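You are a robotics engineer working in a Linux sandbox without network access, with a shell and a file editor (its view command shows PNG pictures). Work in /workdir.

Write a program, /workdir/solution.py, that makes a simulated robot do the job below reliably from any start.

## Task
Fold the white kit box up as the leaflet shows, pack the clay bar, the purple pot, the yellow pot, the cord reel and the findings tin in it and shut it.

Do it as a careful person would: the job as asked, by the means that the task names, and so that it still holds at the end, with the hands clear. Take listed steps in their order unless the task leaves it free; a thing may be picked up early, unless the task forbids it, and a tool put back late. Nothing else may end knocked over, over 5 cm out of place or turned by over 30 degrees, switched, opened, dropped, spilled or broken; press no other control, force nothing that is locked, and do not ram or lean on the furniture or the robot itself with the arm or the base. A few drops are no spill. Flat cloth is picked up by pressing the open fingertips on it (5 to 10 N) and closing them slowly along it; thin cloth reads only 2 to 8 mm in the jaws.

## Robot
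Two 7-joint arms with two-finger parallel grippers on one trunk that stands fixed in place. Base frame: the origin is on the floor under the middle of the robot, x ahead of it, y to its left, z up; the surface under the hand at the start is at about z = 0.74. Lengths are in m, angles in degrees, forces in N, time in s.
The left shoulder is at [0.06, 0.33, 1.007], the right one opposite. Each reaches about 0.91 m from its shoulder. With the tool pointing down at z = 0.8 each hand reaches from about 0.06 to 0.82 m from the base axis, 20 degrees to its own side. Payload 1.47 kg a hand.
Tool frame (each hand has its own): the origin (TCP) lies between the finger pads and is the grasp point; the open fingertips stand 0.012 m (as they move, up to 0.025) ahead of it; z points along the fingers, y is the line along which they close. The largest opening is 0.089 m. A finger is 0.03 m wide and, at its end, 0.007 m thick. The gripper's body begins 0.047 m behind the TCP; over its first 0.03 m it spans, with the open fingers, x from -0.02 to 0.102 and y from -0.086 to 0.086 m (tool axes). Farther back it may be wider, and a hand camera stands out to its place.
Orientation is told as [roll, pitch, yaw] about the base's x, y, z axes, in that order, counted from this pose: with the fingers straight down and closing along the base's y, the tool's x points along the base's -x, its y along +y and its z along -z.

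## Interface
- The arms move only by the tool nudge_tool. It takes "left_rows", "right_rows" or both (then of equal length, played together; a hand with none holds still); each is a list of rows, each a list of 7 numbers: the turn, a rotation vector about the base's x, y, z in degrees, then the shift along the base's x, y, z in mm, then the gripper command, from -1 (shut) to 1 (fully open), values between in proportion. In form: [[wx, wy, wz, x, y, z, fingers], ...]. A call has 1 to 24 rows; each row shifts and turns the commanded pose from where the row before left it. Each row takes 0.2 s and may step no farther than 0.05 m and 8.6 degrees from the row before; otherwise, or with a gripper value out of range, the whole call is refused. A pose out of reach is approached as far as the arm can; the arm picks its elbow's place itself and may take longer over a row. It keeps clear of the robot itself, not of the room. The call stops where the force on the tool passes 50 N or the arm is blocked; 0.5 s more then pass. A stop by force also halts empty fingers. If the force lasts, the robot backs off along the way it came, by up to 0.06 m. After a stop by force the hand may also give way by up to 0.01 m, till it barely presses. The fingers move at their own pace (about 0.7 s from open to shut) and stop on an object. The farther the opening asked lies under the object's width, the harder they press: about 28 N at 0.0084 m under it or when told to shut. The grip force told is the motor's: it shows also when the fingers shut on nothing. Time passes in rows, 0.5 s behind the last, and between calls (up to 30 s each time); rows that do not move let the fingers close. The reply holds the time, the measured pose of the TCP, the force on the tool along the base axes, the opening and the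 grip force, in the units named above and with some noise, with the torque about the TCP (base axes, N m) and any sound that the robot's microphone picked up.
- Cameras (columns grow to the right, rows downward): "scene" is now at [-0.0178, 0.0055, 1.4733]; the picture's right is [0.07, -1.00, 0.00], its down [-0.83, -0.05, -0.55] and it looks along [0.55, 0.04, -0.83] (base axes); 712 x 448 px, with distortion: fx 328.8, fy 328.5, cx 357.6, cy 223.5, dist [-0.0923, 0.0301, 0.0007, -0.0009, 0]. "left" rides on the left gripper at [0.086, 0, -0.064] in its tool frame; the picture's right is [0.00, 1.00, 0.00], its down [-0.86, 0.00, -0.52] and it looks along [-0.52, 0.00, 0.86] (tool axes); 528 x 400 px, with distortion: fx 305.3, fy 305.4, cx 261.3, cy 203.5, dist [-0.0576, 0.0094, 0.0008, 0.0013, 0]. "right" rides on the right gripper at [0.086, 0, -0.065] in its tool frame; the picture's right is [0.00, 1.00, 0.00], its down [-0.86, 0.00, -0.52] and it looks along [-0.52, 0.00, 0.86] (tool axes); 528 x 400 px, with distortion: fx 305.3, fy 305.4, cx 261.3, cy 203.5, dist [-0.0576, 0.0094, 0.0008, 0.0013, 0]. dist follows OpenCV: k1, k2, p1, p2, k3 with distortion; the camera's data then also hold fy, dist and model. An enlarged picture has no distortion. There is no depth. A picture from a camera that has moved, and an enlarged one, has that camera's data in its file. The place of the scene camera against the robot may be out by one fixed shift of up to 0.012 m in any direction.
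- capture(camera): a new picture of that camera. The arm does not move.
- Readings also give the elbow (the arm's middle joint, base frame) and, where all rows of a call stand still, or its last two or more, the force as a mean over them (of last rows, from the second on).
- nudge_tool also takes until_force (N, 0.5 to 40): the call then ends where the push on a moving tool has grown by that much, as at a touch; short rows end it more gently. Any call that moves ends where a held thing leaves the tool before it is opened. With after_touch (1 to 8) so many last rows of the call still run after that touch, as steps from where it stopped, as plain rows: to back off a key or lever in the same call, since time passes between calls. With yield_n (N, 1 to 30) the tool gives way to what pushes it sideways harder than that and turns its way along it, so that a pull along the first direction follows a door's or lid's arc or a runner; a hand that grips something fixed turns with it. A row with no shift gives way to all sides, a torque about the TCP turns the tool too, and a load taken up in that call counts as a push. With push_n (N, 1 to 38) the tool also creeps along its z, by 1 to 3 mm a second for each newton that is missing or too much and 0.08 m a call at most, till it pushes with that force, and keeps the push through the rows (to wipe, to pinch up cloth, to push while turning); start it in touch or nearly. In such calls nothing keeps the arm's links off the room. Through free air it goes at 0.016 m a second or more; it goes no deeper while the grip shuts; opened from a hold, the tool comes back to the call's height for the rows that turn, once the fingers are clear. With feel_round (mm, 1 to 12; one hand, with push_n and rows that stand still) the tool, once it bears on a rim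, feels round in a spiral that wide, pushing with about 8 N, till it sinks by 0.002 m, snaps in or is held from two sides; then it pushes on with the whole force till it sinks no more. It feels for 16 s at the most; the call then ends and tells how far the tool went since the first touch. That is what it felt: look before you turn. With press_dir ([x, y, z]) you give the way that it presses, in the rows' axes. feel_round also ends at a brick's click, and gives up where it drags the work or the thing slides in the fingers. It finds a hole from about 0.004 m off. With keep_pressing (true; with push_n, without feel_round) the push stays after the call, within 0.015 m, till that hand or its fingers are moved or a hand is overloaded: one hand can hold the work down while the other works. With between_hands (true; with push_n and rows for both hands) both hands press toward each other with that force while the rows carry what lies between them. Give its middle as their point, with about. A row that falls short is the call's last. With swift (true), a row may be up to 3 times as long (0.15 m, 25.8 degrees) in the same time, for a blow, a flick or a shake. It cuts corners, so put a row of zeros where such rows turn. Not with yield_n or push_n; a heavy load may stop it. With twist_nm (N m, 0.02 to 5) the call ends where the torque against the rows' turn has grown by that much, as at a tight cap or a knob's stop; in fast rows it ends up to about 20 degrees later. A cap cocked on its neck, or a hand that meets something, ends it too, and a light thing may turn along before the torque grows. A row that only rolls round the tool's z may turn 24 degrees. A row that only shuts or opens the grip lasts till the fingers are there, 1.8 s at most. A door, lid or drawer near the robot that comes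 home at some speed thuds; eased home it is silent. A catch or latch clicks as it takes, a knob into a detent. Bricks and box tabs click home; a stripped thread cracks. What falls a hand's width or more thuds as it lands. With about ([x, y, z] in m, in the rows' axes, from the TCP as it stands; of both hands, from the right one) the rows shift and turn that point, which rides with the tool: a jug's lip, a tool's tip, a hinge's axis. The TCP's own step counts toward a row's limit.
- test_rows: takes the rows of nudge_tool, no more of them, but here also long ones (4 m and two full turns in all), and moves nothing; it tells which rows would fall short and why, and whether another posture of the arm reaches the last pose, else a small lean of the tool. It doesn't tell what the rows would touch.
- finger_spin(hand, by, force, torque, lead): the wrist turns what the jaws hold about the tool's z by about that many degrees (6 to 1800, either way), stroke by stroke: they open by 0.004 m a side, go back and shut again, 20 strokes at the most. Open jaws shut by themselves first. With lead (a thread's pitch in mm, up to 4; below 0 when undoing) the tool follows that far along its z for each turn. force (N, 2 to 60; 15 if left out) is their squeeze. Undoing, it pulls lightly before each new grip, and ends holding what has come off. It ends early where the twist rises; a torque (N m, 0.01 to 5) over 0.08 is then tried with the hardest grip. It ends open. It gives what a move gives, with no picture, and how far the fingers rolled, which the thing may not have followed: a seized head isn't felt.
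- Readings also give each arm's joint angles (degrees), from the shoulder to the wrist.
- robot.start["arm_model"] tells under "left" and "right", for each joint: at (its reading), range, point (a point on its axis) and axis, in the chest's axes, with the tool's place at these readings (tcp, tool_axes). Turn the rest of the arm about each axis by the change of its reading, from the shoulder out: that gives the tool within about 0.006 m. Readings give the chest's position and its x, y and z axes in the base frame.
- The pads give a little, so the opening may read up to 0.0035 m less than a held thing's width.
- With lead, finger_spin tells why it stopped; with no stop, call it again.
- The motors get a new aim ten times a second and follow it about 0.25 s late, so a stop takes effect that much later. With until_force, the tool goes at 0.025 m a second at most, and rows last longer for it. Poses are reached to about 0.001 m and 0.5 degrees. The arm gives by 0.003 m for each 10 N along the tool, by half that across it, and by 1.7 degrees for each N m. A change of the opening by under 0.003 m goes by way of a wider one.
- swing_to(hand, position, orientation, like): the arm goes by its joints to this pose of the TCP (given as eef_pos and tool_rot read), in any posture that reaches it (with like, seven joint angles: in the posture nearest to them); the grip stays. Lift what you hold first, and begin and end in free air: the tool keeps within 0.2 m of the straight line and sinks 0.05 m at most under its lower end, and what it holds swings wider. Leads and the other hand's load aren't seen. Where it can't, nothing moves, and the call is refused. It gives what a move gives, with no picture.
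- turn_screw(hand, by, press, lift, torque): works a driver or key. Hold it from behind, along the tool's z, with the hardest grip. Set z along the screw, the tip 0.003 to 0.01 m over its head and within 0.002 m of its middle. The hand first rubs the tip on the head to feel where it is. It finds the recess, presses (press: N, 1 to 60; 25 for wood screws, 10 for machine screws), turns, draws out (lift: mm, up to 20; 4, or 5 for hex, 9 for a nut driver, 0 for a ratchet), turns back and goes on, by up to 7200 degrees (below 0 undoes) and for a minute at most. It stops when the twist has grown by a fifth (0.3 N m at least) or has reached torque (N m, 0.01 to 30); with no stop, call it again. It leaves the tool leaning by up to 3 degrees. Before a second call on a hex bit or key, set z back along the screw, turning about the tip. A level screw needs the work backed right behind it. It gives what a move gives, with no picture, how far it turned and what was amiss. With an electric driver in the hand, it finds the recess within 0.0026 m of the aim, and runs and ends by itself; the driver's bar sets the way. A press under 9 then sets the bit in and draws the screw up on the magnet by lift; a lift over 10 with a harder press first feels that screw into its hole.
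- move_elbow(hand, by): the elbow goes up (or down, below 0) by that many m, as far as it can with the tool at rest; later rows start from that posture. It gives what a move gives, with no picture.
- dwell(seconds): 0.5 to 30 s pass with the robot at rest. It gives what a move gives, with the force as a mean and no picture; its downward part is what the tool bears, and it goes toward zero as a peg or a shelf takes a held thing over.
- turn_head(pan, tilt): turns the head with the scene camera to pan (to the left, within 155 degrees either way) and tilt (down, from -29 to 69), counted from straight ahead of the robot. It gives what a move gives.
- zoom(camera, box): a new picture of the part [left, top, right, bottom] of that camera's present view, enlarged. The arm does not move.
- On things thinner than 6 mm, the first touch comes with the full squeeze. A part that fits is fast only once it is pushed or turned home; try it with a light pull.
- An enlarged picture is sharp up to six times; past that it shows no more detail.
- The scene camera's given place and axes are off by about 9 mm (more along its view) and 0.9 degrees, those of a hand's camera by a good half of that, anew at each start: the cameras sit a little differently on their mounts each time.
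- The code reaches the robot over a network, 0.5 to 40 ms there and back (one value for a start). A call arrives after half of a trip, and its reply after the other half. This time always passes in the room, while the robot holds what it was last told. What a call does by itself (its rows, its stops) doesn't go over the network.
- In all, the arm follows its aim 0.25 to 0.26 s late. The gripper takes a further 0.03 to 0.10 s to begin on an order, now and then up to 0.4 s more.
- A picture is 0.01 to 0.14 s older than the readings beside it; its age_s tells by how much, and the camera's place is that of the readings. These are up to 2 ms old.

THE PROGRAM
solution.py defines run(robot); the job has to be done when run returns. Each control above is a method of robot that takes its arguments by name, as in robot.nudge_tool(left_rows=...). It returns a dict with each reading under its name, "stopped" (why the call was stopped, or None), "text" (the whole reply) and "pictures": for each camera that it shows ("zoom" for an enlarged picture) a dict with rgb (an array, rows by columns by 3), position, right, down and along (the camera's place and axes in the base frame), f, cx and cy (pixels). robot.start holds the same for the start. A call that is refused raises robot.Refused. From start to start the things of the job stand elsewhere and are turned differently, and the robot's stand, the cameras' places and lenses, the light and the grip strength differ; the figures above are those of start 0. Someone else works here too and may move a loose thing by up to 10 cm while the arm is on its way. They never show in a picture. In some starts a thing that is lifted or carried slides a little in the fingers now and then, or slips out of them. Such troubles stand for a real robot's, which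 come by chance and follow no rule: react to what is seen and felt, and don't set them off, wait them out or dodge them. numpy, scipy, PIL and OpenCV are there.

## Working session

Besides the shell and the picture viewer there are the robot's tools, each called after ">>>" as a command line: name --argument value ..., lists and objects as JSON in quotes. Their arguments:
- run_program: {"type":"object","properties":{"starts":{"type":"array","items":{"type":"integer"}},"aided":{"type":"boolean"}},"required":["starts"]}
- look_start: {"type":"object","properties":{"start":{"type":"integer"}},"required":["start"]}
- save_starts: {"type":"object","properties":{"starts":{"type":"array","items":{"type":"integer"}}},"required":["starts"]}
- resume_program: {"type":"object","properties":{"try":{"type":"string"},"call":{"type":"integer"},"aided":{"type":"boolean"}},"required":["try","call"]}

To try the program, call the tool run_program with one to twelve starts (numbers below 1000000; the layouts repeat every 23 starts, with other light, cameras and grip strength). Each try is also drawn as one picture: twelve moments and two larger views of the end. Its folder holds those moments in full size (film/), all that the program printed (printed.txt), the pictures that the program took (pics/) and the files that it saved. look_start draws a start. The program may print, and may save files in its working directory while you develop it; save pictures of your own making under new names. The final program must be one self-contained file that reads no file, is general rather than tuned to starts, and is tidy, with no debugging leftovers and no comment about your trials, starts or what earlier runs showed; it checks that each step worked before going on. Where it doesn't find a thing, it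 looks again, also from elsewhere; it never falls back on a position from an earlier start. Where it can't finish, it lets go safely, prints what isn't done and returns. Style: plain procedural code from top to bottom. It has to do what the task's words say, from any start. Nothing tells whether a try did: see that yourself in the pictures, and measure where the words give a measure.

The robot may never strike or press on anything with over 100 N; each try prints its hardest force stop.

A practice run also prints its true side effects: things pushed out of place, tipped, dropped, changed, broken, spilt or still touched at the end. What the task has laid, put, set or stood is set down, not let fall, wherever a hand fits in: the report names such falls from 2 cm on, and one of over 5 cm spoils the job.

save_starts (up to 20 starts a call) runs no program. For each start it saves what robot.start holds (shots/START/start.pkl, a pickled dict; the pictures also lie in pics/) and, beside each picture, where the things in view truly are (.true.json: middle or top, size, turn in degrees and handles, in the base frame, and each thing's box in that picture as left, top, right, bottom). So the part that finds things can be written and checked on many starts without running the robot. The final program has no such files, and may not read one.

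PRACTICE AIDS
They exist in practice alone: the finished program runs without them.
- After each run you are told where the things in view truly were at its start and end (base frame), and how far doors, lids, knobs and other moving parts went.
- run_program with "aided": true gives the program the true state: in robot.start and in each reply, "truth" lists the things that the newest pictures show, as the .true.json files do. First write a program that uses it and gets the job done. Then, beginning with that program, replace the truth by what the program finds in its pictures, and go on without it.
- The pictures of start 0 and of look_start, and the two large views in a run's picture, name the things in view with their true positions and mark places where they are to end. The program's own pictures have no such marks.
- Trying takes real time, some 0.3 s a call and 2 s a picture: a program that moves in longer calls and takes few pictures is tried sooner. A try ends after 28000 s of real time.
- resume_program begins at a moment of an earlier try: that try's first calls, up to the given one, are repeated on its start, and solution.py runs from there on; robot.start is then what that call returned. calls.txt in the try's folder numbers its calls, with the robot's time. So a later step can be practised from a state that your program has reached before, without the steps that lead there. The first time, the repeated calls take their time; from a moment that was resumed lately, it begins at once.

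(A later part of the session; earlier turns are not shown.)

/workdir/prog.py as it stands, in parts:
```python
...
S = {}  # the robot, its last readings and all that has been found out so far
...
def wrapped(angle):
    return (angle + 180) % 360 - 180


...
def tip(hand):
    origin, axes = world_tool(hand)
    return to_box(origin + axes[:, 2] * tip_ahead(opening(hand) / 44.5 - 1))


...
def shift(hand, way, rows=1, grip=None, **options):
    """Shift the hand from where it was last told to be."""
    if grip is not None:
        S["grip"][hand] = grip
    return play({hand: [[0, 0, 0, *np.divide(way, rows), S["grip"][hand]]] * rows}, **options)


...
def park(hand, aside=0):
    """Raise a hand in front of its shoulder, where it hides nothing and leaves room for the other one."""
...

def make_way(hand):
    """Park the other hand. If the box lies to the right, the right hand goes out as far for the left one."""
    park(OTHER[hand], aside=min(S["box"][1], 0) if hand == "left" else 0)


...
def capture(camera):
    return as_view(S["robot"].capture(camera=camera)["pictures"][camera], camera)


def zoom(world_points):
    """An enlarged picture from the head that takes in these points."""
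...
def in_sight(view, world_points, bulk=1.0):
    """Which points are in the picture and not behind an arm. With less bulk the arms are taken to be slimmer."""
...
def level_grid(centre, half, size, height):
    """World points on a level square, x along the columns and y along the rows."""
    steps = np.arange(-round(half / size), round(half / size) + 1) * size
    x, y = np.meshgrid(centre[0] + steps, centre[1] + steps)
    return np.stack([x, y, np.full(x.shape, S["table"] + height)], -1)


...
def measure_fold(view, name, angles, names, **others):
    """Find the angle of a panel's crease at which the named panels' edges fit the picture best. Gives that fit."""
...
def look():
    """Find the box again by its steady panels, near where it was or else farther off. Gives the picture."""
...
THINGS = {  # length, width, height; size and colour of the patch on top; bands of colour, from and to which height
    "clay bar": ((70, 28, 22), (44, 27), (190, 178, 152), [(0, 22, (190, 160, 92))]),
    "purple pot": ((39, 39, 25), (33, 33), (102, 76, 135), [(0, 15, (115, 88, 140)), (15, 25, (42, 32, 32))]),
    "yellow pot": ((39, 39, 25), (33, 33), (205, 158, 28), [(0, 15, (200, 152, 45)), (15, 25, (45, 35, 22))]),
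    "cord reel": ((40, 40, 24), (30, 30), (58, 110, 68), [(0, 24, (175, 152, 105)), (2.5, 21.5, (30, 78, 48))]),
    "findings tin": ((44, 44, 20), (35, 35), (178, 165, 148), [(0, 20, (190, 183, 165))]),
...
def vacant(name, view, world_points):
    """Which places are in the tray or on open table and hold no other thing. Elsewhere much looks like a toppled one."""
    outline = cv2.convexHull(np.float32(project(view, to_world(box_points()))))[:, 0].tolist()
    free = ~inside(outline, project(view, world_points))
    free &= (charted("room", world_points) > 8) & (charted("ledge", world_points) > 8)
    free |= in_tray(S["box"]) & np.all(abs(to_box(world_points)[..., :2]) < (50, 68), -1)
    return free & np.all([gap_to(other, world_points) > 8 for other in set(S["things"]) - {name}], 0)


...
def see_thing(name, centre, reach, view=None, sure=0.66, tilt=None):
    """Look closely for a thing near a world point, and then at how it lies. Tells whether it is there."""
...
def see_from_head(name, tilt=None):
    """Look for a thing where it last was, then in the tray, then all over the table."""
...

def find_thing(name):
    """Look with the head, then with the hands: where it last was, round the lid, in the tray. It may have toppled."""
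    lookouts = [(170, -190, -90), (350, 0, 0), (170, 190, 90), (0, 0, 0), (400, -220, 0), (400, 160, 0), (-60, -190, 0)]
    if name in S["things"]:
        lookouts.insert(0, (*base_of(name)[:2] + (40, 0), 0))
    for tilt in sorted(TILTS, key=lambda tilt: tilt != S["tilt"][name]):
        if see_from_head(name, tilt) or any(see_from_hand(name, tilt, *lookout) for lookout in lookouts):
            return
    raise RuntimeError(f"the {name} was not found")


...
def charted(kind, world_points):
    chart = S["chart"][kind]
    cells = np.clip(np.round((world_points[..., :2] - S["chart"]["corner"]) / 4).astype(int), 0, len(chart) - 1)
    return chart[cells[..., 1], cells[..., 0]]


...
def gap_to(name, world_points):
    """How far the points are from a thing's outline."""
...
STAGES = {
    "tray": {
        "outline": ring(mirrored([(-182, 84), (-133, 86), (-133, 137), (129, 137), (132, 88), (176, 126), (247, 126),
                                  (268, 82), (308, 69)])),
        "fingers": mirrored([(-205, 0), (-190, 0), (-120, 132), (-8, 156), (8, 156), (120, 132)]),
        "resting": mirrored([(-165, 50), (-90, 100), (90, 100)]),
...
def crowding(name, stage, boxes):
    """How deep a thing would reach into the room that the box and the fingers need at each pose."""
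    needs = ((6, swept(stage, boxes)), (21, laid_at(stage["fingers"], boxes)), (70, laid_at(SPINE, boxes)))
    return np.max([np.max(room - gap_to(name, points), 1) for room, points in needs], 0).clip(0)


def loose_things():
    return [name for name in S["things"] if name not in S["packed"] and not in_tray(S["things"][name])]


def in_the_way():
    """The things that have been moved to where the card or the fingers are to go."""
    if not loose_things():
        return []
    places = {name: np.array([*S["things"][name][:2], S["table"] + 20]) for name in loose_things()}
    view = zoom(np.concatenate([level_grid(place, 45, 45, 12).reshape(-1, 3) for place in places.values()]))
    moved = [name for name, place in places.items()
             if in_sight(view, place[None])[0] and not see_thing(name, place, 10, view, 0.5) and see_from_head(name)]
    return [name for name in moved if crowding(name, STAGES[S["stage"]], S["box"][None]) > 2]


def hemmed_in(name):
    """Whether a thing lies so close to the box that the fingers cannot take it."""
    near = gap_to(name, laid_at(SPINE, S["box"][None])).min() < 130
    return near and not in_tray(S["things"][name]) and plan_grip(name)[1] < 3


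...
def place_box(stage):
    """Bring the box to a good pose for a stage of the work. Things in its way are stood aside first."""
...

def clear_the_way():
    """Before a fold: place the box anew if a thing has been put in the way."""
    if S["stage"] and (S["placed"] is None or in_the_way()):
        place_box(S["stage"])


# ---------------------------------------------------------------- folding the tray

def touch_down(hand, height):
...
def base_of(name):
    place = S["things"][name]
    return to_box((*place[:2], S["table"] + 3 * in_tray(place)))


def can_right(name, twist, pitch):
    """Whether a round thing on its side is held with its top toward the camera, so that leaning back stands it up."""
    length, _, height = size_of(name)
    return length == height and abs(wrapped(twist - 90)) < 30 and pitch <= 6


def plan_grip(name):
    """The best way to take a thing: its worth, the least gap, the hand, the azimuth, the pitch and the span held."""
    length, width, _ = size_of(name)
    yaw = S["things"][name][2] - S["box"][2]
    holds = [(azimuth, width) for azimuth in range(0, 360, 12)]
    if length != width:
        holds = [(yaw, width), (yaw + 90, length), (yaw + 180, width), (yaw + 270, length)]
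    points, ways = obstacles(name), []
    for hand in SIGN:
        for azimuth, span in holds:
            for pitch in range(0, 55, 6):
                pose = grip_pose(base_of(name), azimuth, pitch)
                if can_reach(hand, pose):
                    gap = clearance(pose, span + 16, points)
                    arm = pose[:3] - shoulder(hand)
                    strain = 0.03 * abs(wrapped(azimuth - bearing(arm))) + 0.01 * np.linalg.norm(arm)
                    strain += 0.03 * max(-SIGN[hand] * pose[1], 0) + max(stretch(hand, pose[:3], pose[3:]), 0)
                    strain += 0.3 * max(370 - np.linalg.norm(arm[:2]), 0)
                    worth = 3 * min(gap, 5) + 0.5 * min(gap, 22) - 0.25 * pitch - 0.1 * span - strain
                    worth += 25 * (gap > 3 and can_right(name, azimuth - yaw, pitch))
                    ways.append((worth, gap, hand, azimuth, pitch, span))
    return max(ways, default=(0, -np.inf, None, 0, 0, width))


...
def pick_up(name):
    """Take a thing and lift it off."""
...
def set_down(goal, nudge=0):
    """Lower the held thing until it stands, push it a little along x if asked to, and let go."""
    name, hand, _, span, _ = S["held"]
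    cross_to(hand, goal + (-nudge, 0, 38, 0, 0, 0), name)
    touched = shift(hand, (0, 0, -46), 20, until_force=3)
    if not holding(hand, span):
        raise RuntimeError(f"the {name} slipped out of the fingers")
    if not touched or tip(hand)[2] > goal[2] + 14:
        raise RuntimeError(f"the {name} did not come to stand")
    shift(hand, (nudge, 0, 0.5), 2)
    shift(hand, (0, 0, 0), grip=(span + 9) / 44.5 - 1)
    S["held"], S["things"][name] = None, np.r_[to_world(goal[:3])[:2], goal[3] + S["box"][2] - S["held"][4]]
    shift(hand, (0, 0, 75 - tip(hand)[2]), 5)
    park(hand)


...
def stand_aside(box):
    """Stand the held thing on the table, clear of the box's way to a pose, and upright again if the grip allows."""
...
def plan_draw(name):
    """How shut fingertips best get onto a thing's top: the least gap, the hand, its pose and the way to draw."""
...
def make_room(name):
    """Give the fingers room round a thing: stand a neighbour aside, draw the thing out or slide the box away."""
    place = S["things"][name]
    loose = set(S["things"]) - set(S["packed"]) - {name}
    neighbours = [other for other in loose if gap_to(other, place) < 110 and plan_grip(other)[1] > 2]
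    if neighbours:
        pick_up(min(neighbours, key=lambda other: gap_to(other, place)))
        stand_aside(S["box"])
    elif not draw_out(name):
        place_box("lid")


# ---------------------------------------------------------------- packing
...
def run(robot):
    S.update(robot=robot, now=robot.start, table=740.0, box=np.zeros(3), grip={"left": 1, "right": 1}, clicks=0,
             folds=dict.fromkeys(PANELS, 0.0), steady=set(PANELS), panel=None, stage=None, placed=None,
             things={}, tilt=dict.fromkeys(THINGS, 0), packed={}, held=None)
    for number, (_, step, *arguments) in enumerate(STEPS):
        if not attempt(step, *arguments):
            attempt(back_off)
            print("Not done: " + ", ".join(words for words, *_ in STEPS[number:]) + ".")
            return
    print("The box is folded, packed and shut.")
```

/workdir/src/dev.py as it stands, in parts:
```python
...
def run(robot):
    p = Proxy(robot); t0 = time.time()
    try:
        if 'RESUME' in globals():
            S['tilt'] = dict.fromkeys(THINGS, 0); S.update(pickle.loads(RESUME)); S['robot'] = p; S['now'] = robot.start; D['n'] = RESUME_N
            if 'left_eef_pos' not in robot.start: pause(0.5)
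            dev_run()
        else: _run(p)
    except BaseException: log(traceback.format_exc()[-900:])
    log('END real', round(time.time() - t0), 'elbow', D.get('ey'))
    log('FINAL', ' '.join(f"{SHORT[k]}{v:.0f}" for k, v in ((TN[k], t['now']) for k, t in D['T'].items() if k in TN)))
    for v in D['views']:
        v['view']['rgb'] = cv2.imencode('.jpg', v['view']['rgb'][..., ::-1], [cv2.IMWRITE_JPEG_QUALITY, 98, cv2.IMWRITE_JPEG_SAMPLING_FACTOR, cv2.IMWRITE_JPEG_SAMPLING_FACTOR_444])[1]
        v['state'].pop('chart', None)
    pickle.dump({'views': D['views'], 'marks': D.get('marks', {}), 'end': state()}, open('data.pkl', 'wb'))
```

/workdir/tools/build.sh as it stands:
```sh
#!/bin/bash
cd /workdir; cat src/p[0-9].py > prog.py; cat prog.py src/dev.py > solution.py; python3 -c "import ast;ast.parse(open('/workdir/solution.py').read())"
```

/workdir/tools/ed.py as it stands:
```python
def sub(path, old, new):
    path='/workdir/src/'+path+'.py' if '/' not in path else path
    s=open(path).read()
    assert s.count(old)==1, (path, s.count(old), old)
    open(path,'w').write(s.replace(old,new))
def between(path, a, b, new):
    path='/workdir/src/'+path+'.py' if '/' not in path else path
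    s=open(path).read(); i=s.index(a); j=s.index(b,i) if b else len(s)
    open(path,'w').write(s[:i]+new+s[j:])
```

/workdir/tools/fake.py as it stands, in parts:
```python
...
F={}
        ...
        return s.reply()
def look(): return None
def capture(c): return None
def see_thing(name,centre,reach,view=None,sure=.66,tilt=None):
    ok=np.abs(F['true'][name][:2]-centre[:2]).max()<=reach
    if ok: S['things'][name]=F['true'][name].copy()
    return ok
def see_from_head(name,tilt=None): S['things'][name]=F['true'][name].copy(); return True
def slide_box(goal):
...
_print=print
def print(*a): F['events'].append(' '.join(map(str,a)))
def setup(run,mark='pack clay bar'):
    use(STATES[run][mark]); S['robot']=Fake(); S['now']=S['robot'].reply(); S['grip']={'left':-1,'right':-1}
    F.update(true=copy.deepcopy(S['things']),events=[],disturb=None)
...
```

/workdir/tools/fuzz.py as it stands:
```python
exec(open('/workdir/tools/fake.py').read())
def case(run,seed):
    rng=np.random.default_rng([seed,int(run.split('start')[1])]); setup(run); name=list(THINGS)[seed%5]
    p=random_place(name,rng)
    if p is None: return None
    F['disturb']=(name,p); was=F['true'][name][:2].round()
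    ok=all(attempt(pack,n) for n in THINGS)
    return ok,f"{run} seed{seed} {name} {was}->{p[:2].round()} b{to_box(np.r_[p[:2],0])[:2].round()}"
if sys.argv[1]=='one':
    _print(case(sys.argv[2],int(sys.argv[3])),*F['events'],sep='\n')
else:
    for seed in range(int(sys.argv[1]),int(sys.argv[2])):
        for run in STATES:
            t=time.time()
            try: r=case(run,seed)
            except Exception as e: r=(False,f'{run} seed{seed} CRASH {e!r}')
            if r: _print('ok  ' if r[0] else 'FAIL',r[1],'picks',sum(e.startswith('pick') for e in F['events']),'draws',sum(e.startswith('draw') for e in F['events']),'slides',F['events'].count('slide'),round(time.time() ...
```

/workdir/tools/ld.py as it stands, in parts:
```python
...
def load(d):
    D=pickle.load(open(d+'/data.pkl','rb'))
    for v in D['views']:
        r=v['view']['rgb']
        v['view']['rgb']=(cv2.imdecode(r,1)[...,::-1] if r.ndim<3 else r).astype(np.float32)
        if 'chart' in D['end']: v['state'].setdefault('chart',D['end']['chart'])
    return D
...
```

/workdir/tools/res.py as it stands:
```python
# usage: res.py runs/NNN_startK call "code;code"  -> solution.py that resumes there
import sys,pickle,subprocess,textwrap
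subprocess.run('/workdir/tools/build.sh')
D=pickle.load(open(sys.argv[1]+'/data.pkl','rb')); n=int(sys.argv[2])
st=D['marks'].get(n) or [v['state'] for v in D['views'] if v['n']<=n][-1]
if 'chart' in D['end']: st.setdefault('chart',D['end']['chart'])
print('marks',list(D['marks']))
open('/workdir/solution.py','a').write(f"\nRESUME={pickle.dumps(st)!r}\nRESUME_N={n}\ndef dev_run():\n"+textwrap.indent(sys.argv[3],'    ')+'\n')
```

```bash
cd /workdir; python3 - <<'E'
exec(open('tools/ed.py').read())
sub('p3','"""Which places are in the tray or on open table and hold no other thing. Elsewhere much looks like a toppled one."""','"""Which places in the tray or on open table hold no other thing. Elsewhere much looks like a toppled one."""')
sub('/workdir/tools/fake.py','def look(): return None\n','def look(): return None\ndef measure_fold(*a,**k): return 1\n')
E
tools/build.sh; awk 'length>120' prog.py; python3 -c "
import pickle;S=pickle.load(open('states.pkl','rb'));print(list(S))"; timeout 300 python3 tools/fuzz.py one 082_start45 0 2>&1 | cut -c1-150 | head -50
```

```text
['081_start27', '081_start30', '081_start43', '082_start32', '082_start41', '082_start45', '082_start50', '084_start31', '084_start34', '084_start44', '084_start68', '084_start73', '085_start23', '085_start24', '085_start25', '085_start26', '086_start114', '086_start28', '086_start29', '086_start33', '086_start36', '087_start38', '087_start39', '087_start42', '087_start53', '093_start137', '093_start54', '093_start66']
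(False, '082_start45 seed0 clay bar [ 486. -503.]->[ 530. -468.] b[  38. -261.]')
Trouble in pack: the clay bar has moved
pick clay bar right [-14.  -0.   0.]
set clay bar [ 467. -227.] b[51.  0.]
pick purple pot right [67.  0.  0.]
set purple pot [ 419. -205.] b[13. 36.]
pick yellow pot right [-17.  -0.   0.]
set yellow pot [ 443. -273.] b[ 13. -36.]
pick cord reel right [-29.   0.  -0.]
set cord reel [ 376. -220.] b[-33.  36.]
slide
Trouble in pack: the findings tin does not go into the tray
Trouble in pack: the findings tin does not go into the tray
Trouble in pack: the findings tin does not go into the tray
Trouble in pack: the findings tin does not go into the tray
Trouble in pack: the findings tin does not go into the tray
```

```bash
cd /workdir; cat > /tmp/t1.py <<'E'
exec(open('/workdir/tools/fake.py').read())
for run in ('082_start45','084_start68','086_start114','093_start137'):
    setup(run); n='findings tin'
    _print(run,S['box'].round(),S['things'][n].round(),base_of(n).round(),[round(float(charted(k,S['things'][n]))) for k in ('room','ledge','rise','open')],plan_grip(n))
    try: _print(plan_draw(n))
    except Exception as e: _print(e)
E
python3 /tmp/t1.py 2>&1 | cut -c1-250; (python3 tools/fuzz.py 0 5 > /tmp/fz0.txt 2>&1 &)
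```

```text
082_start45 [ 419. -243.   19.] [ 308. -425.    0.] [-165. -134.    0.] [0, 23, 31, -21] (np.float64(-93.50665487112896), np.float64(-17.58115030887135), 'left', 216, 54, 44)
(np.float64(-12.434109581841362), 'left', array([-164.9, -134.3,   25. ,  -42. ,   28.1,   31.2]), array([40.1, 44.6,  0. ]))
084_start68 [ 419. -240.   20.] [ 310. -421.    0.] [-165. -133.    0.] [186, 14, -279, 35] (np.float64(2.6074627254515352), np.float64(26.91793936198166), 'left', 252, 24, 44)
(np.float64(32.89673249934934), 'left', array([-164.6, -133.4,   25. ,  162. ,    9.9,   30.4]), array([30., 52.,  0.]))
086_start114 [ 417. -235.   19.] [ 308. -424.    0.] [-164. -144.    0.] [183, 9, -275, 34] (np.float64(2.5873679699848946), np.float64(26.4445864983711), 'left', 264, 24, 44)
(np.float64(32.56020712302567), 'left', array([-164.3, -144.1,   25. ,  162. ,    9.9,   30.4]), array([40.1, 44.6,  0. ]))
093_start137 [ 410. -245.   19.] [ 309. -425.    0.] [-154. -137.    0.] [203, 4, -305, 35] (np.float64(0.8951201617615983), np.float64(18.211347917152963), 'left', 264, 24, 44)
(np.float64(37.15249096258399), 'left', array([-154.3, -137.2,   25. ,  174. ,    3.3,   31.8]), array([40.1, 44.6,  0. ]))
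```

```bash
cd /workdir; python3 - <<'E'
import pickle
S=pickle.load(open('states.pkl','rb')); S.pop('082_start45'); pickle.dump(S,open('states2.pkl','wb'))
D=pickle.load(open('runs/098_start55/data.pkl','rb')); print(list(D['marks']))
E
mv states2.pkl states.pkl; grep -n "TOPPLED\|>>\|END" runs/098_start55/log.txt | cut -c1-150; grep -o "<[a-z]*\[[^>]*>" runs/098_start55/log.txt | tail -8; sed -n 160,168p runs/098_start55/calls.txt | cut -c1-120
```

```text
[0, 4, 16, 50, 61, 85, 100, 132, 164]
1:>> raise_arms at call 0
6:>> probe_reach at call 4
19:>> find_box at call 16
54:>> survey at call 50
75:>> <lambda> at call 61
76:>> topple cord reel at call 61
109:TOPPLED cord reel top toward 245.0347120112886
114:>> topple findings tin at call 85
132:TOPPLED findings tin top toward 245.0347120112886
137:>> topple yellow pot at call 100
176:TOPPLED yellow pot top toward 485.0347120112886
182:>> topple purple pot at call 132
222:TOPPLED purple pot top toward 575.0347120112887
227:>> shoot at call 164
269:END real 263 elbow -590.3000000000001
<purple[646 -150 792 0] b[-193 -159]>
<purple[646 -151 753 0] b[-193 -160]>
<purple[644 -153 768 0] b[-196 -159]>
<purple[702 -330 806 78] b[-332 -286]>
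<purple[701 -330 761 78] b[-332 -285]>
<purple[698 -333 759 88] b[-336 -284]>
<purple[696 -336 760 94] b[-340 -283]>
<purple[695 -333 759 88] b[-338 -281]>
160 257.7 s nudge_tool
161 259.0 s nudge_tool
162 262.4 s nudge_tool
163 263.4 s swing_to
164 265.7 s nudge_tool
165 265.7 s capture
166 265.8 s zoom
167 265.8 s zoom
168 265.8 s zoom
```

```bash
cd /workdir; python3 tools/res.py runs/098_start55 164 "S['stage']=None
from_step('fold the left side up')"
```

```text
marks [0, 4, 16, 50, 61, 85, 100, 132, 164]
```

>>> resume_program --try "098_start55" --call 164 --aided true

```text
start 55: the program ran to its end; ended at 1337 s after 639 calls; force stops 0; side effects: none; picture: runs/099_start55/film.png
truly, at the start (base frame, m): white kit box middle [0.583, 0.093, 0.741], turned -25.0 degrees; clay bar middle [0.729, -0.109, 0.751], turned 162.0 degrees; white kit box inside top [0.584, 0.094, 0.743], turned -25.0 degrees; purple pot middle [0.824, 0.213, 0.752], turned 65.0 degrees; yellow pot middle [0.782, 0.054, 0.752], turned 51.0 degrees; cord reel middle [0.581, -0.285, 0.752], turned 38.0 degrees; findings tin middle [0.608, -0.172, 0.75], turned 53.0 degrees; white kit box left side middle [0.48, 0.14, 0.741], turned to 0.0 degrees (shut 90.0, open 0.0); white kit box inner wall middle [0.517, -0.05, 0.741], turned to -0.0 degrees (shut 90.0, open 0.0); white kit box left back ear middle [0.522, 0.232, 0.741], turned to 0.0 degrees (shut 90.0, open 0.0); white kit box wall top middle [0.529, -0.025, 0.741], turned to -0.0 degrees (shut 90.0, open 0.0); white kit box left front ear middle [0.437, 0.047, 0.741], turned to -0.0 degrees (shut 90.0, open 0.0); white kit box front wall middle [0.541, 0.001, 0.741], turned to -0.0 degrees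 (shut 90.0, open 0.0); white kit box right front ear middle [0.643, -0.048, 0.741], turned to -0.0 degrees (shut 90.0, open 0.0); white kit box back wall middle [0.625, 0.184, 0.741], turned to -0.0 degrees (shut 90.0, open 0.0); white kit box left lid wing middle [0.573, 0.318, 0.741], turned to 0.0 degrees (shut 90.0, open 0.0)
truly, at the end (base frame, m): white kit box middle [0.42, -0.002, 0.741], turned -81.0 degrees; white kit box left lid wing middle [0.41, 0.081, 0.77], turned to 93.0 degrees (shut 90.0, open 0.0); white kit box left side middle [0.405, 0.086, 0.766], turned to 89.5 degrees (shut 90.0, open 0.0); white kit box left back ear middle [0.482, 0.071, 0.766], turned to 89.4 degrees (shut 90.0, open 0.0); white kit box right side middle [0.434, -0.09, 0.766], turned to 89.5 degrees (shut 90.0, open 0.0); white kit box right lid wing middle [0.438, -0.084, 0.77], turned to 91.5 degrees (shut 90.0, open 0.0); white kit box left front ear middle [0.337, 0.045, 0.766], turned to 89.6 degrees (shut 90.0, open 0.0); white kit box lid middle [0.427, -0.001, 0.789], turned to 93.8 degrees (shut 90.0, open 0.0); white kit box right back ear middle [0.502, -0.051, 0.766], turned to 89.4 degrees (shut 90.0, open 0.0); white kit box back wall middle [0.496, 0.01, 0.766], turned to 87.5 degrees (shut 90.0, open 0.0); white kit box wall top middle [0.347, -0.014, 0.791], turned to 86.8 degrees (shut 90.0, open 0.0); white kit box right front ear middle [0.357, -0.074, 0.766], turned to 89.6 degrees (shut 90.0, open 0.0); white kit box lid flap middle [0.355, -0.013, 0.767], turned to 85.9 degrees (shut 90.0, open 0.0); white kit box inner wall middle [0.351, -0.014, 0.767], turned to 92.4 degrees (shut 90.0, open 0.0); white kit box front wall middle [0.344, -0.015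, 0.766], turned to 89.4 degrees (shut 90.0, open 0.0)
truly, parts that move: white kit box left side turns from 90 (shut) to 0 (open) degrees: 0 at the start, -0.1 to 125.4 on the way, 89.5 at the end; white kit box inner wall turns from 90 (shut) to 0 (open) degrees: -0 at the start, -0 to 110.6 on the way, 92.4 at the end; white kit box left back ear turns from 90 (shut) to 0 (open) degrees: 0 at the start, 0 to 161.4 on the way, 89.4 at the end; white kit box wall top turns from 90 (shut) to 0 (open) degrees: -0 at the start, -0 to 89.3 on the way, 86.8 at the end; white kit box left front ear turns from 90 (shut) to 0 (open) degrees: -0 at the start, -0 to 163.1 on the way, 89.6 at the end; white kit box front wall turns from 90 (shut) to 0 (open) degrees: -0 at the start, -0.1 to 90.6 on the way, 89.4 at the end; white kit box right front ear turns from 90 (shut) to 0 (open) degrees: -0 at the start, -0 to 160.4 on the way, 89.6 at the end; white kit box back wall turns from 90 (shut) to 0 (open) degrees: -0 at the start, -0.2 to 90.5 on the way, 87.5 at the end
Trouble in pack: the findings tin has moved
```

```bash
cd /workdir; grep -E ">>|PRINT|see_thing|plan_grip|END|FINAL" runs/099_start55/log.txt | cut -c1-130 | head -120; cut -c1-200 /tmp/fz0.txt | grep -c "^ok"; grep FAIL /tmp/fz0.txt | grep -v 082_start45 | cut -c1-220
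```

```text
>> fold_side left at call 164
>> place_box tray at call 185
 see_thing purple pot unseen
 see_thing purple pot unseen
 see_thing findings tin unseen
 see_thing findings tin unseen
 see_thing cord reel unseen
 see_thing cord reel unseen
 see_thing yellow pot unseen
 see_thing yellow pot unseen
 see_thing clay bar err[-1.2 -2. -2. ]
>> fold_side right at call 209
 see_thing clay bar err[-1.2 -2. -2. ]
 see_thing purple pot unseen
 see_thing purple pot unseen
 see_thing purple pot unseen
 see_thing yellow pot unseen
 see_thing yellow pot unseen
 see_thing yellow pot unseen
 see_thing cord reel unseen
 see_thing cord reel unseen
 see_thing cord reel unseen
 see_thing findings tin unseen
 see_thing findings tin unseen
 see_thing findings tin unseen
>> fold_ears right at call 243
 see_thing clay bar err[-1.2 -2. -2. ]
 see_thing purple pot unseen
 see_thing purple pot unseen
 see_thing purple pot unseen
 see_thing yellow pot unseen
 see_thing yellow pot unseen
 see_thing yellow pot unseen
 see_thing cord reel unseen
 see_thing cord reel unseen
 see_thing cord reel unseen
 see_thing findings tin unseen
 see_thing findings tin unseen
 see_thing findings tin unseen
>> fold_ears left at call 282
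 see_thing clay bar err[-1.2 -2. -2. ]
 see_thing purple pot unseen
 see_thing purple pot unseen
 see_thing purple pot unseen
 see_thing yellow pot unseen
 see_thing yellow pot unseen
 see_thing yellow pot unseen
 see_thing cord reel unseen
 see_thing cord reel unseen
 see_thing cord reel unseen
 see_thing findings tin unseen
 see_thing findings tin unseen
>> raise_front at call 320
 see_thing clay bar err[-1.2 -2. -2. ]
 see_thing purple pot unseen
 see_thing purple pot unseen
 see_thing purple pot unseen
 see_thing yellow pot unseen
 see_thing yellow pot unseen
 see_thing yellow pot unseen
 see_thing cord reel unseen
 see_thing cord reel unseen
 see_thing cord reel unseen
 see_thing findings tin unseen
 see_thing findings tin unseen
>> lock_front at call 356
>> place_box lid at call 384
 see_thing purple pot unseen
 see_thing purple pot unseen
 see_thing purple pot unseen
 see_thing findings tin unseen
 see_thing findings tin unseen
 see_thing cord reel unseen
 see_thing cord reel unseen
 see_thing cord reel unseen
 see_thing yellow pot unseen
 see_thing yellow pot unseen
 see_thing yellow pot unseen
 see_thing clay bar err[-1.2 -2. -2. ]
>> crease_flap at call 411
 see_thing clay bar err[-1.2 -2. -2. ]
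 see_thing yellow pot unseen
 see_thing yellow pot unseen
 see_thing yellow pot unseen
 see_thing yellow pot unseen
 see_thing cord reel unseen
 see_thing cord reel unseen
 see_thing cord reel unseen
 see_thing cord reel unseen
 see_thing findings tin unseen
 see_thing findings tin unseen
 see_thing findings tin unseen
 see_thing findings tin unseen
>> crease_wing right at call 447
 see_thing clay bar err[-1.2 -2. -2. ]
 see_thing yellow pot unseen
 see_thing yellow pot unseen
 see_thing yellow pot unseen
 see_thing yellow pot unseen
 see_thing cord reel unseen
 see_thing cord reel unseen
 see_thing cord reel unseen
 see_thing cord reel unseen
 see_thing findings tin unseen
 see_thing findings tin unseen
 see_thing findings tin unseen
>> crease_wing left at call 480
 see_thing clay bar err[-1.2 -2. -2. ]
 see_thing yellow pot unseen
 see_thing yellow pot unseen
 see_thing yellow pot unseen
 see_thing yellow pot unseen
 see_thing cord reel unseen
 see_thing cord reel unseen
 see_thing cord reel unseen
 see_thing cord reel unseen
 see_thing findings tin unseen
 see_thing findings tin unseen
 see_thing findings tin unseen
 see_thing findings tin unseen
128
FAIL 087_start42 seed1 purple pot [ 878. -240.]->[ 975. -239.] b[ 542. -331.] picks 1 draws 0 slides 0 2 ['the fingers found nothing under them', 'the purple pot is out of reach']
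FAIL 093_start54 seed1 purple pot [ 894. -194.]->[ 944. -198.] b[ 520. -314.] picks 1 draws 0 slides 0 2 ['the purple pot is out of reach', 'the purple pot is out of reach']
FAIL 081_start30 seed2 yellow pot [ 828. -189.]->[ 831. -113.] b[ 402. -199.] picks 1 draws 0 slides 0 5 []
FAIL 081_start43 seed2 yellow pot [ 858. -264.]->[ 950. -287.] b[ 526. -365.] picks 2 draws 0 slides 0 4 ['the fingers found nothing under them', 'the yellow pot is out of reach']
FAIL 082_start41 seed2 yellow pot [863. 105.]->[910.  49.] b[498. -35.] picks 3 draws 0 slides 0 4 ['the yellow pot is out of reach', 'the yellow pot is out of reach']
FAIL 087_start53 seed2 yellow pot [ 829. -186.]->[ 801. -157.] b[ 380. -234.] picks 1 draws 0 slides 0 4 []
FAIL 082_start41 seed3 cord reel [843. -27.]->[906. -11.] b[482. -94.] picks 3 draws 0 slides 0 4 ['the cord reel is out of reach', 'the cord reel is out of reach']
```

```bash
cd /workdir; awk '/>> pack clay/{f=1} f' runs/099_start55/log.txt | grep -E ">>|PRINT|see_thing.*err|plan_grip|END|FINAL|set_down/shift.*<" | sed -e 's/| stops.*//' | cut -c1-140 | uniq | grep -v "clay bar err" | head -90
```

```text
>> pack clay bar at call 531
 plan_grip clay bar gap22 ('right', np.float64(329.055454309728), 6, 28)
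546 [842] pack/set_down/shift: R[46.2 -1.3 10.8] f[-0.5 -0.7 0.3] w28 <clay[460 4 754 0] b[46 -1]> STOP touch
547 [843] pack/set_down/shift: R[51.8 -1.3 11.3] f[0.7 -1. -0.9] w28 <clay[466 5 755 0] b[52 -1]> 
>> pack purple pot at call 553
 see_thing purple pot err[-1.2 -2.8 0. ]
 plan_grip purple pot gap27 ('right', np.float64(289.0471079933637), 0, 25)
 see_thing purple pot err[-0.4 6. 0. ]
603 [948] pack/set_down/shift: R[7.6 35.7 7.9] f[-1.5 0.2 0.5] w25 <purple[420 34 762 89] b[13 36]> STOP touch
604 [948] pack/set_down/shift: R[14.4 36.1 7.9] f[-0.1 0.8 1. ] w25 <purple[426 35 762 89] b[19 36]> 
 see_thing purple pot err[-1.5 -0.8 0. ]
>> pack yellow pot at call 608
 see_thing purple pot err[-1.6 -0.9 0. ]
 see_thing yellow pot err[-1. 1.7 0. ]
 plan_grip yellow pot gap22 ('right', np.float64(115.58926096549351), 0, 39)
 see_thing yellow pot err[1.8 -3.5 0. ]
 plan_grip yellow pot gap22 ('right', np.float64(70.6130893214818), 6, 39)
 plan_grip yellow pot gap22 ('right', np.float64(71.53122872514481), 0, 39)
627 [988] stand_aside/set_down/shift: R[31.5 -162.7 13.2] f[-0.1 0.1 0.4] w39 <yellow[475 -164 765 38] b[30 -169]> ELBOW-352 J[-13.7, 21.6, 
629 [990] stand_aside/set_down/shift: R[32.6 -162.7 14.9] f[0. 0.2 -0.6] w48 <yellow[474 -170 752 0] b[27 -175]> ELBOW-352 J[-13.6, 21.6, 16
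 see_thing yellow pot err[-1.8 0.2 0. ]
 see_thing purple pot err[-1.6 -0.9 0. ]
 see_thing yellow pot err[-1.8 0.2 0. ]
 plan_grip yellow pot gap22 ('right', 48, 0, 39)
 see_thing yellow pot err[-1. -1. 0.]
645 [1019] pack/set_down/shift: R[7.6 -34.7 6.4] f[0.6 0.2 1.7] w38 <yellow[430 -35 756 0] b[9 -34]> STOP touch
646 [1020] pack/set_down/shift: R[12.4 -35.9 6.3] f[-0.1 1.2 1. ] w38 <yellow[435 -35 756 0] b[13 -35]> 
 see_thing purple pot err[-1.6 -0.8 0. ]
 see_thing yellow pot err[-1.2 0.2 0. ]
>> pack cord reel at call 650
 see_thing purple pot err[-0.8 -0.1 0. ]
 see_thing yellow pot err[-1.2 0.1 0. ]
 see_thing cord reel err[-2.9 -0.6 0. ]
 plan_grip cord reel gap35 ('right', np.float64(235.57567025733508), 0, 40)
 see_thing cord reel err[2.3 4.6 0. ]
 plan_grip cord reel gap27 ('right', np.float64(59.57225388828553), 0, 40)
670 [1064] stand_aside/set_down/shift: R[96.9 -256.5 13.2] f[0.1 -0.1 1. ] w40 <cord[554 -245 769 40] b[93 -263]> ELBOW-545 J[-68.7, 53.8, 6
672 [1066] stand_aside/set_down/shift: R[97.1 -257.3 14.9] f[-0.3 -0.1 0. ] w49 <cord[545 -262 752 0] b[81 -278]> ELBOW-546 J[-68.7, 53.7, 6
 see_thing cord reel err[-1.6 -0.9 0. ]
 see_thing purple pot err[-0.8 -0. 0. ]
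 see_thing yellow pot err[-1.2 0.2 0. ]
 see_thing cord reel err[-1.6 -0.9 0. ]
 plan_grip cord reel gap52 ('right', 0, 0, 40)
 see_thing cord reel err[-0.4 0.3 0. ]
689 [1098] pack/set_down/shift: R[-40.1 36.9 5.3] f[-0.1 -0.2 0.7] w40 <cord[372 27 755 0] b[-37 37]> STOP touch
690 [1100] pack/set_down/shift: R[-34.4 37.6 5.4] f[0.4 -0.1 0.4] w40 <cord[377 28 755 0] b[-32 37]> 
 see_thing purple pot err[-0.8 -0. 0. ]
 see_thing yellow pot err[-1.2 0.2 0. ]
 see_thing cord reel err[-0.7 0.7 0. ]
>> pack findings tin at call 694
 see_thing purple pot err[-0.8 -0.1 0. ]
 see_thing yellow pot err[-1.2 0.1 0. ]
 see_thing cord reel err[-0.6 0.5 0. ]
 see_thing findings tin err[-8.2 0.6 0. ]
 plan_grip findings tin gap63 ('right', np.float64(415.57396255276143), 0, 44)
 see_thing findings tin err[1.8 0.6 0. ]
PRINT Trouble in pack: the findings tin has moved
 see_thing purple pot err[-0.8 -0.1 0. ]
 see_thing yellow pot err[-1.2 0.1 0. ]
 see_thing cord reel err[-0.6 0.6 0. ]
 see_thing findings tin err[-1.8 4. 0. ]
 plan_grip findings tin gap87 ('right', np.float64(301.57295802896067), 0, 20)
 see_thing findings tin err[-4.6 5.2 0. ]
766 [1244] pack/set_down/shift: R[-39.2 -37.5 8.3] f[0.4 0.8 0.2] w20 <findings[389 -46 765 90] b[-34 -38]> STOP touch
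767 [1246] pack/set_down/shift: R[-32.9 -37.7 8.4] f[0.6 0.3 -0.2] w20 <findings[395 -45 765 90] b[-28 -38]> 
768 [1246] pack/set_down/shift: R[-33. -37.8 9. ] f[0.5 0.5 0. ] w29 <findings[394 -42 764 83] b[-28 -35]> 
 see_thing purple pot err[-0.8 -0. 0. ]
 see_thing yellow pot err[-0.4 0.2 0. ]
 see_thing cord reel err[-0.6 0.7 0. ]
>> shut_lid at call 775
 see_thing purple pot err[-0.8 -0.1 0. ]
 see_thing yellow pot err[-0.4 0.1 0. ]
 see_thing cord reel err[-0.6 0.5 0. ]
END real 1311 elbow -545.8
FINAL LW93 LB89 LID94 BW88 FL86 LS90 RW92 RB89 IW92 RS90 FW89 RF90 WT87 LF90
```

```bash
cd /workdir; timeout 100 python3 tools/fuzz.py one 081_start30 2 2>&1 | cut -c1-150 | head -12;  timeout 100 python3 tools/fuzz.py one 087_start53 2 2>&1 | cut -c1-150 | head -12
```

```text
(False, '081_start30 seed2 yellow pot [ 828. -189.]->[ 831. -113.] b[ 402. -199.]')
pick clay bar right [58. -0. -0.]
set clay bar [463.  51.] b[51. -0.]
Trouble in pack: the yellow pot has moved
Trouble in pack: the yellow pot has moved
Trouble in pack: the yellow pot has moved
Trouble in pack: the yellow pot has moved
Trouble in pack: the yellow pot has moved
(False, '087_start53 seed2 yellow pot [ 829. -186.]->[ 801. -157.] b[ 380. -234.]')
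pick clay bar right [58. -0. -0.]
set clay bar [453.  47.] b[51.  0.]
Trouble in pack: the yellow pot has moved
Trouble in pack: the yellow pot has moved
Trouble in pack: the yellow pot has moved
Trouble in pack: the yellow pot has moved
Trouble in pack: the yellow pot has moved
```

```bash
cd /workdir; python3 - <<'E'
exec(open('tools/ed.py').read())
between('p4','def in_the_way():','def hemmed_in','''def moved_things():
    """Look at the loose things again. Gives those that were found at a new place."""
    if not loose_things():
        return []
    places = {name: np.array([*S["things"][name][:2], S["table"] + 20]) for name in loose_things()}
    view = zoom(np.concatenate([level_grid(place, 45, 45, 12).reshape(-1, 3) for place in places.values()]))
    return [name for name, place in places.items()
            if in_sight(view, place[None])[0] and not see_thing(name, place, 10, view, 0.5) and see_from_head(name)]


''')
between('p4','def clear_the_way():',None,'''def clear_the_way():
    """Before a fold: place the box anew if a thing has been put where the card or the fingers are to go."""
    stage = S["stage"]
    if not stage:
        return
    if S["placed"] is None or any(crowding(name, STAGES[stage], S["box"][None]) > 2 for name in moved_things()):
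        place_box(stage)
''')
sub('p7','''    if neighbours:
        pick_up(min(neighbours, key=lambda other: gap_to(other, place)))
        stand_aside(S["box"])
''','''    if neighbours:
        nearest = min(neighbours, key=lambda other: gap_to(other, place))
        find_thing(nearest)
        if plan_grip(name)[1] < 2 < plan_grip(nearest)[1]:
            pick_up(nearest)
            stand_aside(S["box"])
''')
sub('p7','''        find_thing(name)
        cramped''','''        moved_things()
        find_thing(name)
        cramped''')
sub('p7','''        for azimuth, span in holds:
            for pitch''','''        for azimuth, span in holds:
            failures = sum(abs(wrapped(azimuth - old)) < 25 for *which, old in S["tried"] if which == [name, hand])
            for pitch''')
sub('p7','''                    worth += 25 * (gap > 3 and can_right(name, azimuth - yaw, pitch))
''','''                    worth += 25 * (gap > 3 and can_right(name, azimuth - yaw, pitch)) - 4 * failures
''')
sub('p7','''    make_way(hand)
    S["grip"][hand] = wide
''','''    S["tried"].append((name, hand, azimuth))
    make_way(hand)
    S["grip"][hand] = wide
''')
sub('p7','''    shift(hand, (0, 0, 75 - tip(hand)[2]), 5)
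    park(hand)
''','''    S["tried"].clear()
    shift(hand, (0, 0, 75 - tip(hand)[2]), 5)
    park(hand)
''')
sub('p9','packed={}, held=None)','packed={}, held=None, tried=[])')
sub('dev',"S['tilt'] = dict.fromkeys(THINGS, 0);","S['tilt'] = dict.fromkeys(THINGS, 0); S['tried'] = [];")
sub('/workdir/tools/fake.py',"def capture(c): return None\n","def capture(c): return None\ndef moved_things():\n    m=[n for n in loose_things() if np.abs(F['true'][n]-S['things'][n])[:2].max()>10]\n    for n in m: see_from_head(n)\n    return m\n")
sub('/workdir/tools/fake.py',"S['grip']={'left':-1,'right':-1}","S['grip']={'left':-1,'right':-1}; S['tried']=[]")
E
cat tools/ld.py; tools/build.sh; awk 'length>120' prog.py;  timeout 100 python3 tools/fuzz.py one 081_start30 2 2>&1 | cut -c1-150 | head -22
```

```text
import sys,pickle,json,time,glob,copy
sys.path.insert(0,'/workdir/tools')
from mont import mont
exec(open('/workdir/prog.py').read())
np.set_printoptions(precision=1, suppress=True, linewidth=200)
TN = {'left side':'left side','right side':'right side','left front ear':'left front ear','right front ear':'right front ear','left back ear':'left back ear','right back ear':'right back ear','front wall':'front','wall top':'rim','inner wall':'inner','back wall':'back','lid':'lid','lid flap':'flap','left lid wing':'left wing','right lid wing':'right wing'}
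def load(d):
    D=pickle.load(open(d+'/data.pkl','rb'))
    for v in D['views']:
        r=v['view']['rgb']
        v['view']['rgb']=(cv2.imdecode(r,1)[...,::-1] if r.ndim<3 else r).astype(np.float32)
        if 'chart' in D['end']: v['state'].setdefault('chart',D['end']['chart'])
    return D
def use(st): S.clear(); S['tilt']=dict.fromkeys(THINGS,0); S.update(copy.deepcopy(st))
def overlay(v,box=None,names=None,k=1.5,folds=None):
    box=S['box'] if box is None else box
    im=cv2.resize(v['rgb'].astype(np.uint8)[:,:,::-1],None,fx=k,fy=k,interpolation=cv2.INTER_CUBIC)
    m=card_edges(v,names or PANELS,box,folds or S['folds'])
    for p in project(v,to_world(m[:,0],box)): cv2.circle(im,tuple((((p+.5)*k-.5)*16).astype(int).tolist()),12,(0,0,255),-1,cv2.LINE_AA,4)
    return im
def tbox(T):
    b=T['white kit box']; return np.array([b['centre'][0]*1000,b['centre'][1]*1000,wrapped(b['yaw']+90)])
(True, '081_start30 seed2 yellow pot [ 828. -189.]->[ 831. -113.] b[ 402. -199.]')
pick clay bar right [58. -0. -0.]
set clay bar [463.  51.] b[51. -0.]
Trouble in pack: the yellow pot has moved
draw purple pot
pick purple pot right [-18. -28.   9.]
set purple pot [421.  83.] b[12. 36.]
pick yellow pot right [ 18. -29.  -9.]
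set yellow pot [428.  11.] b[ 12. -36.]
pick cord reel right [18. -6. -2.]
set cord reel [375.  78.] b[-33.  36.]
pick findings tin left [-66.  -0.  -0.]
set findings tin [383.   7.] b[-33. -36.]
```

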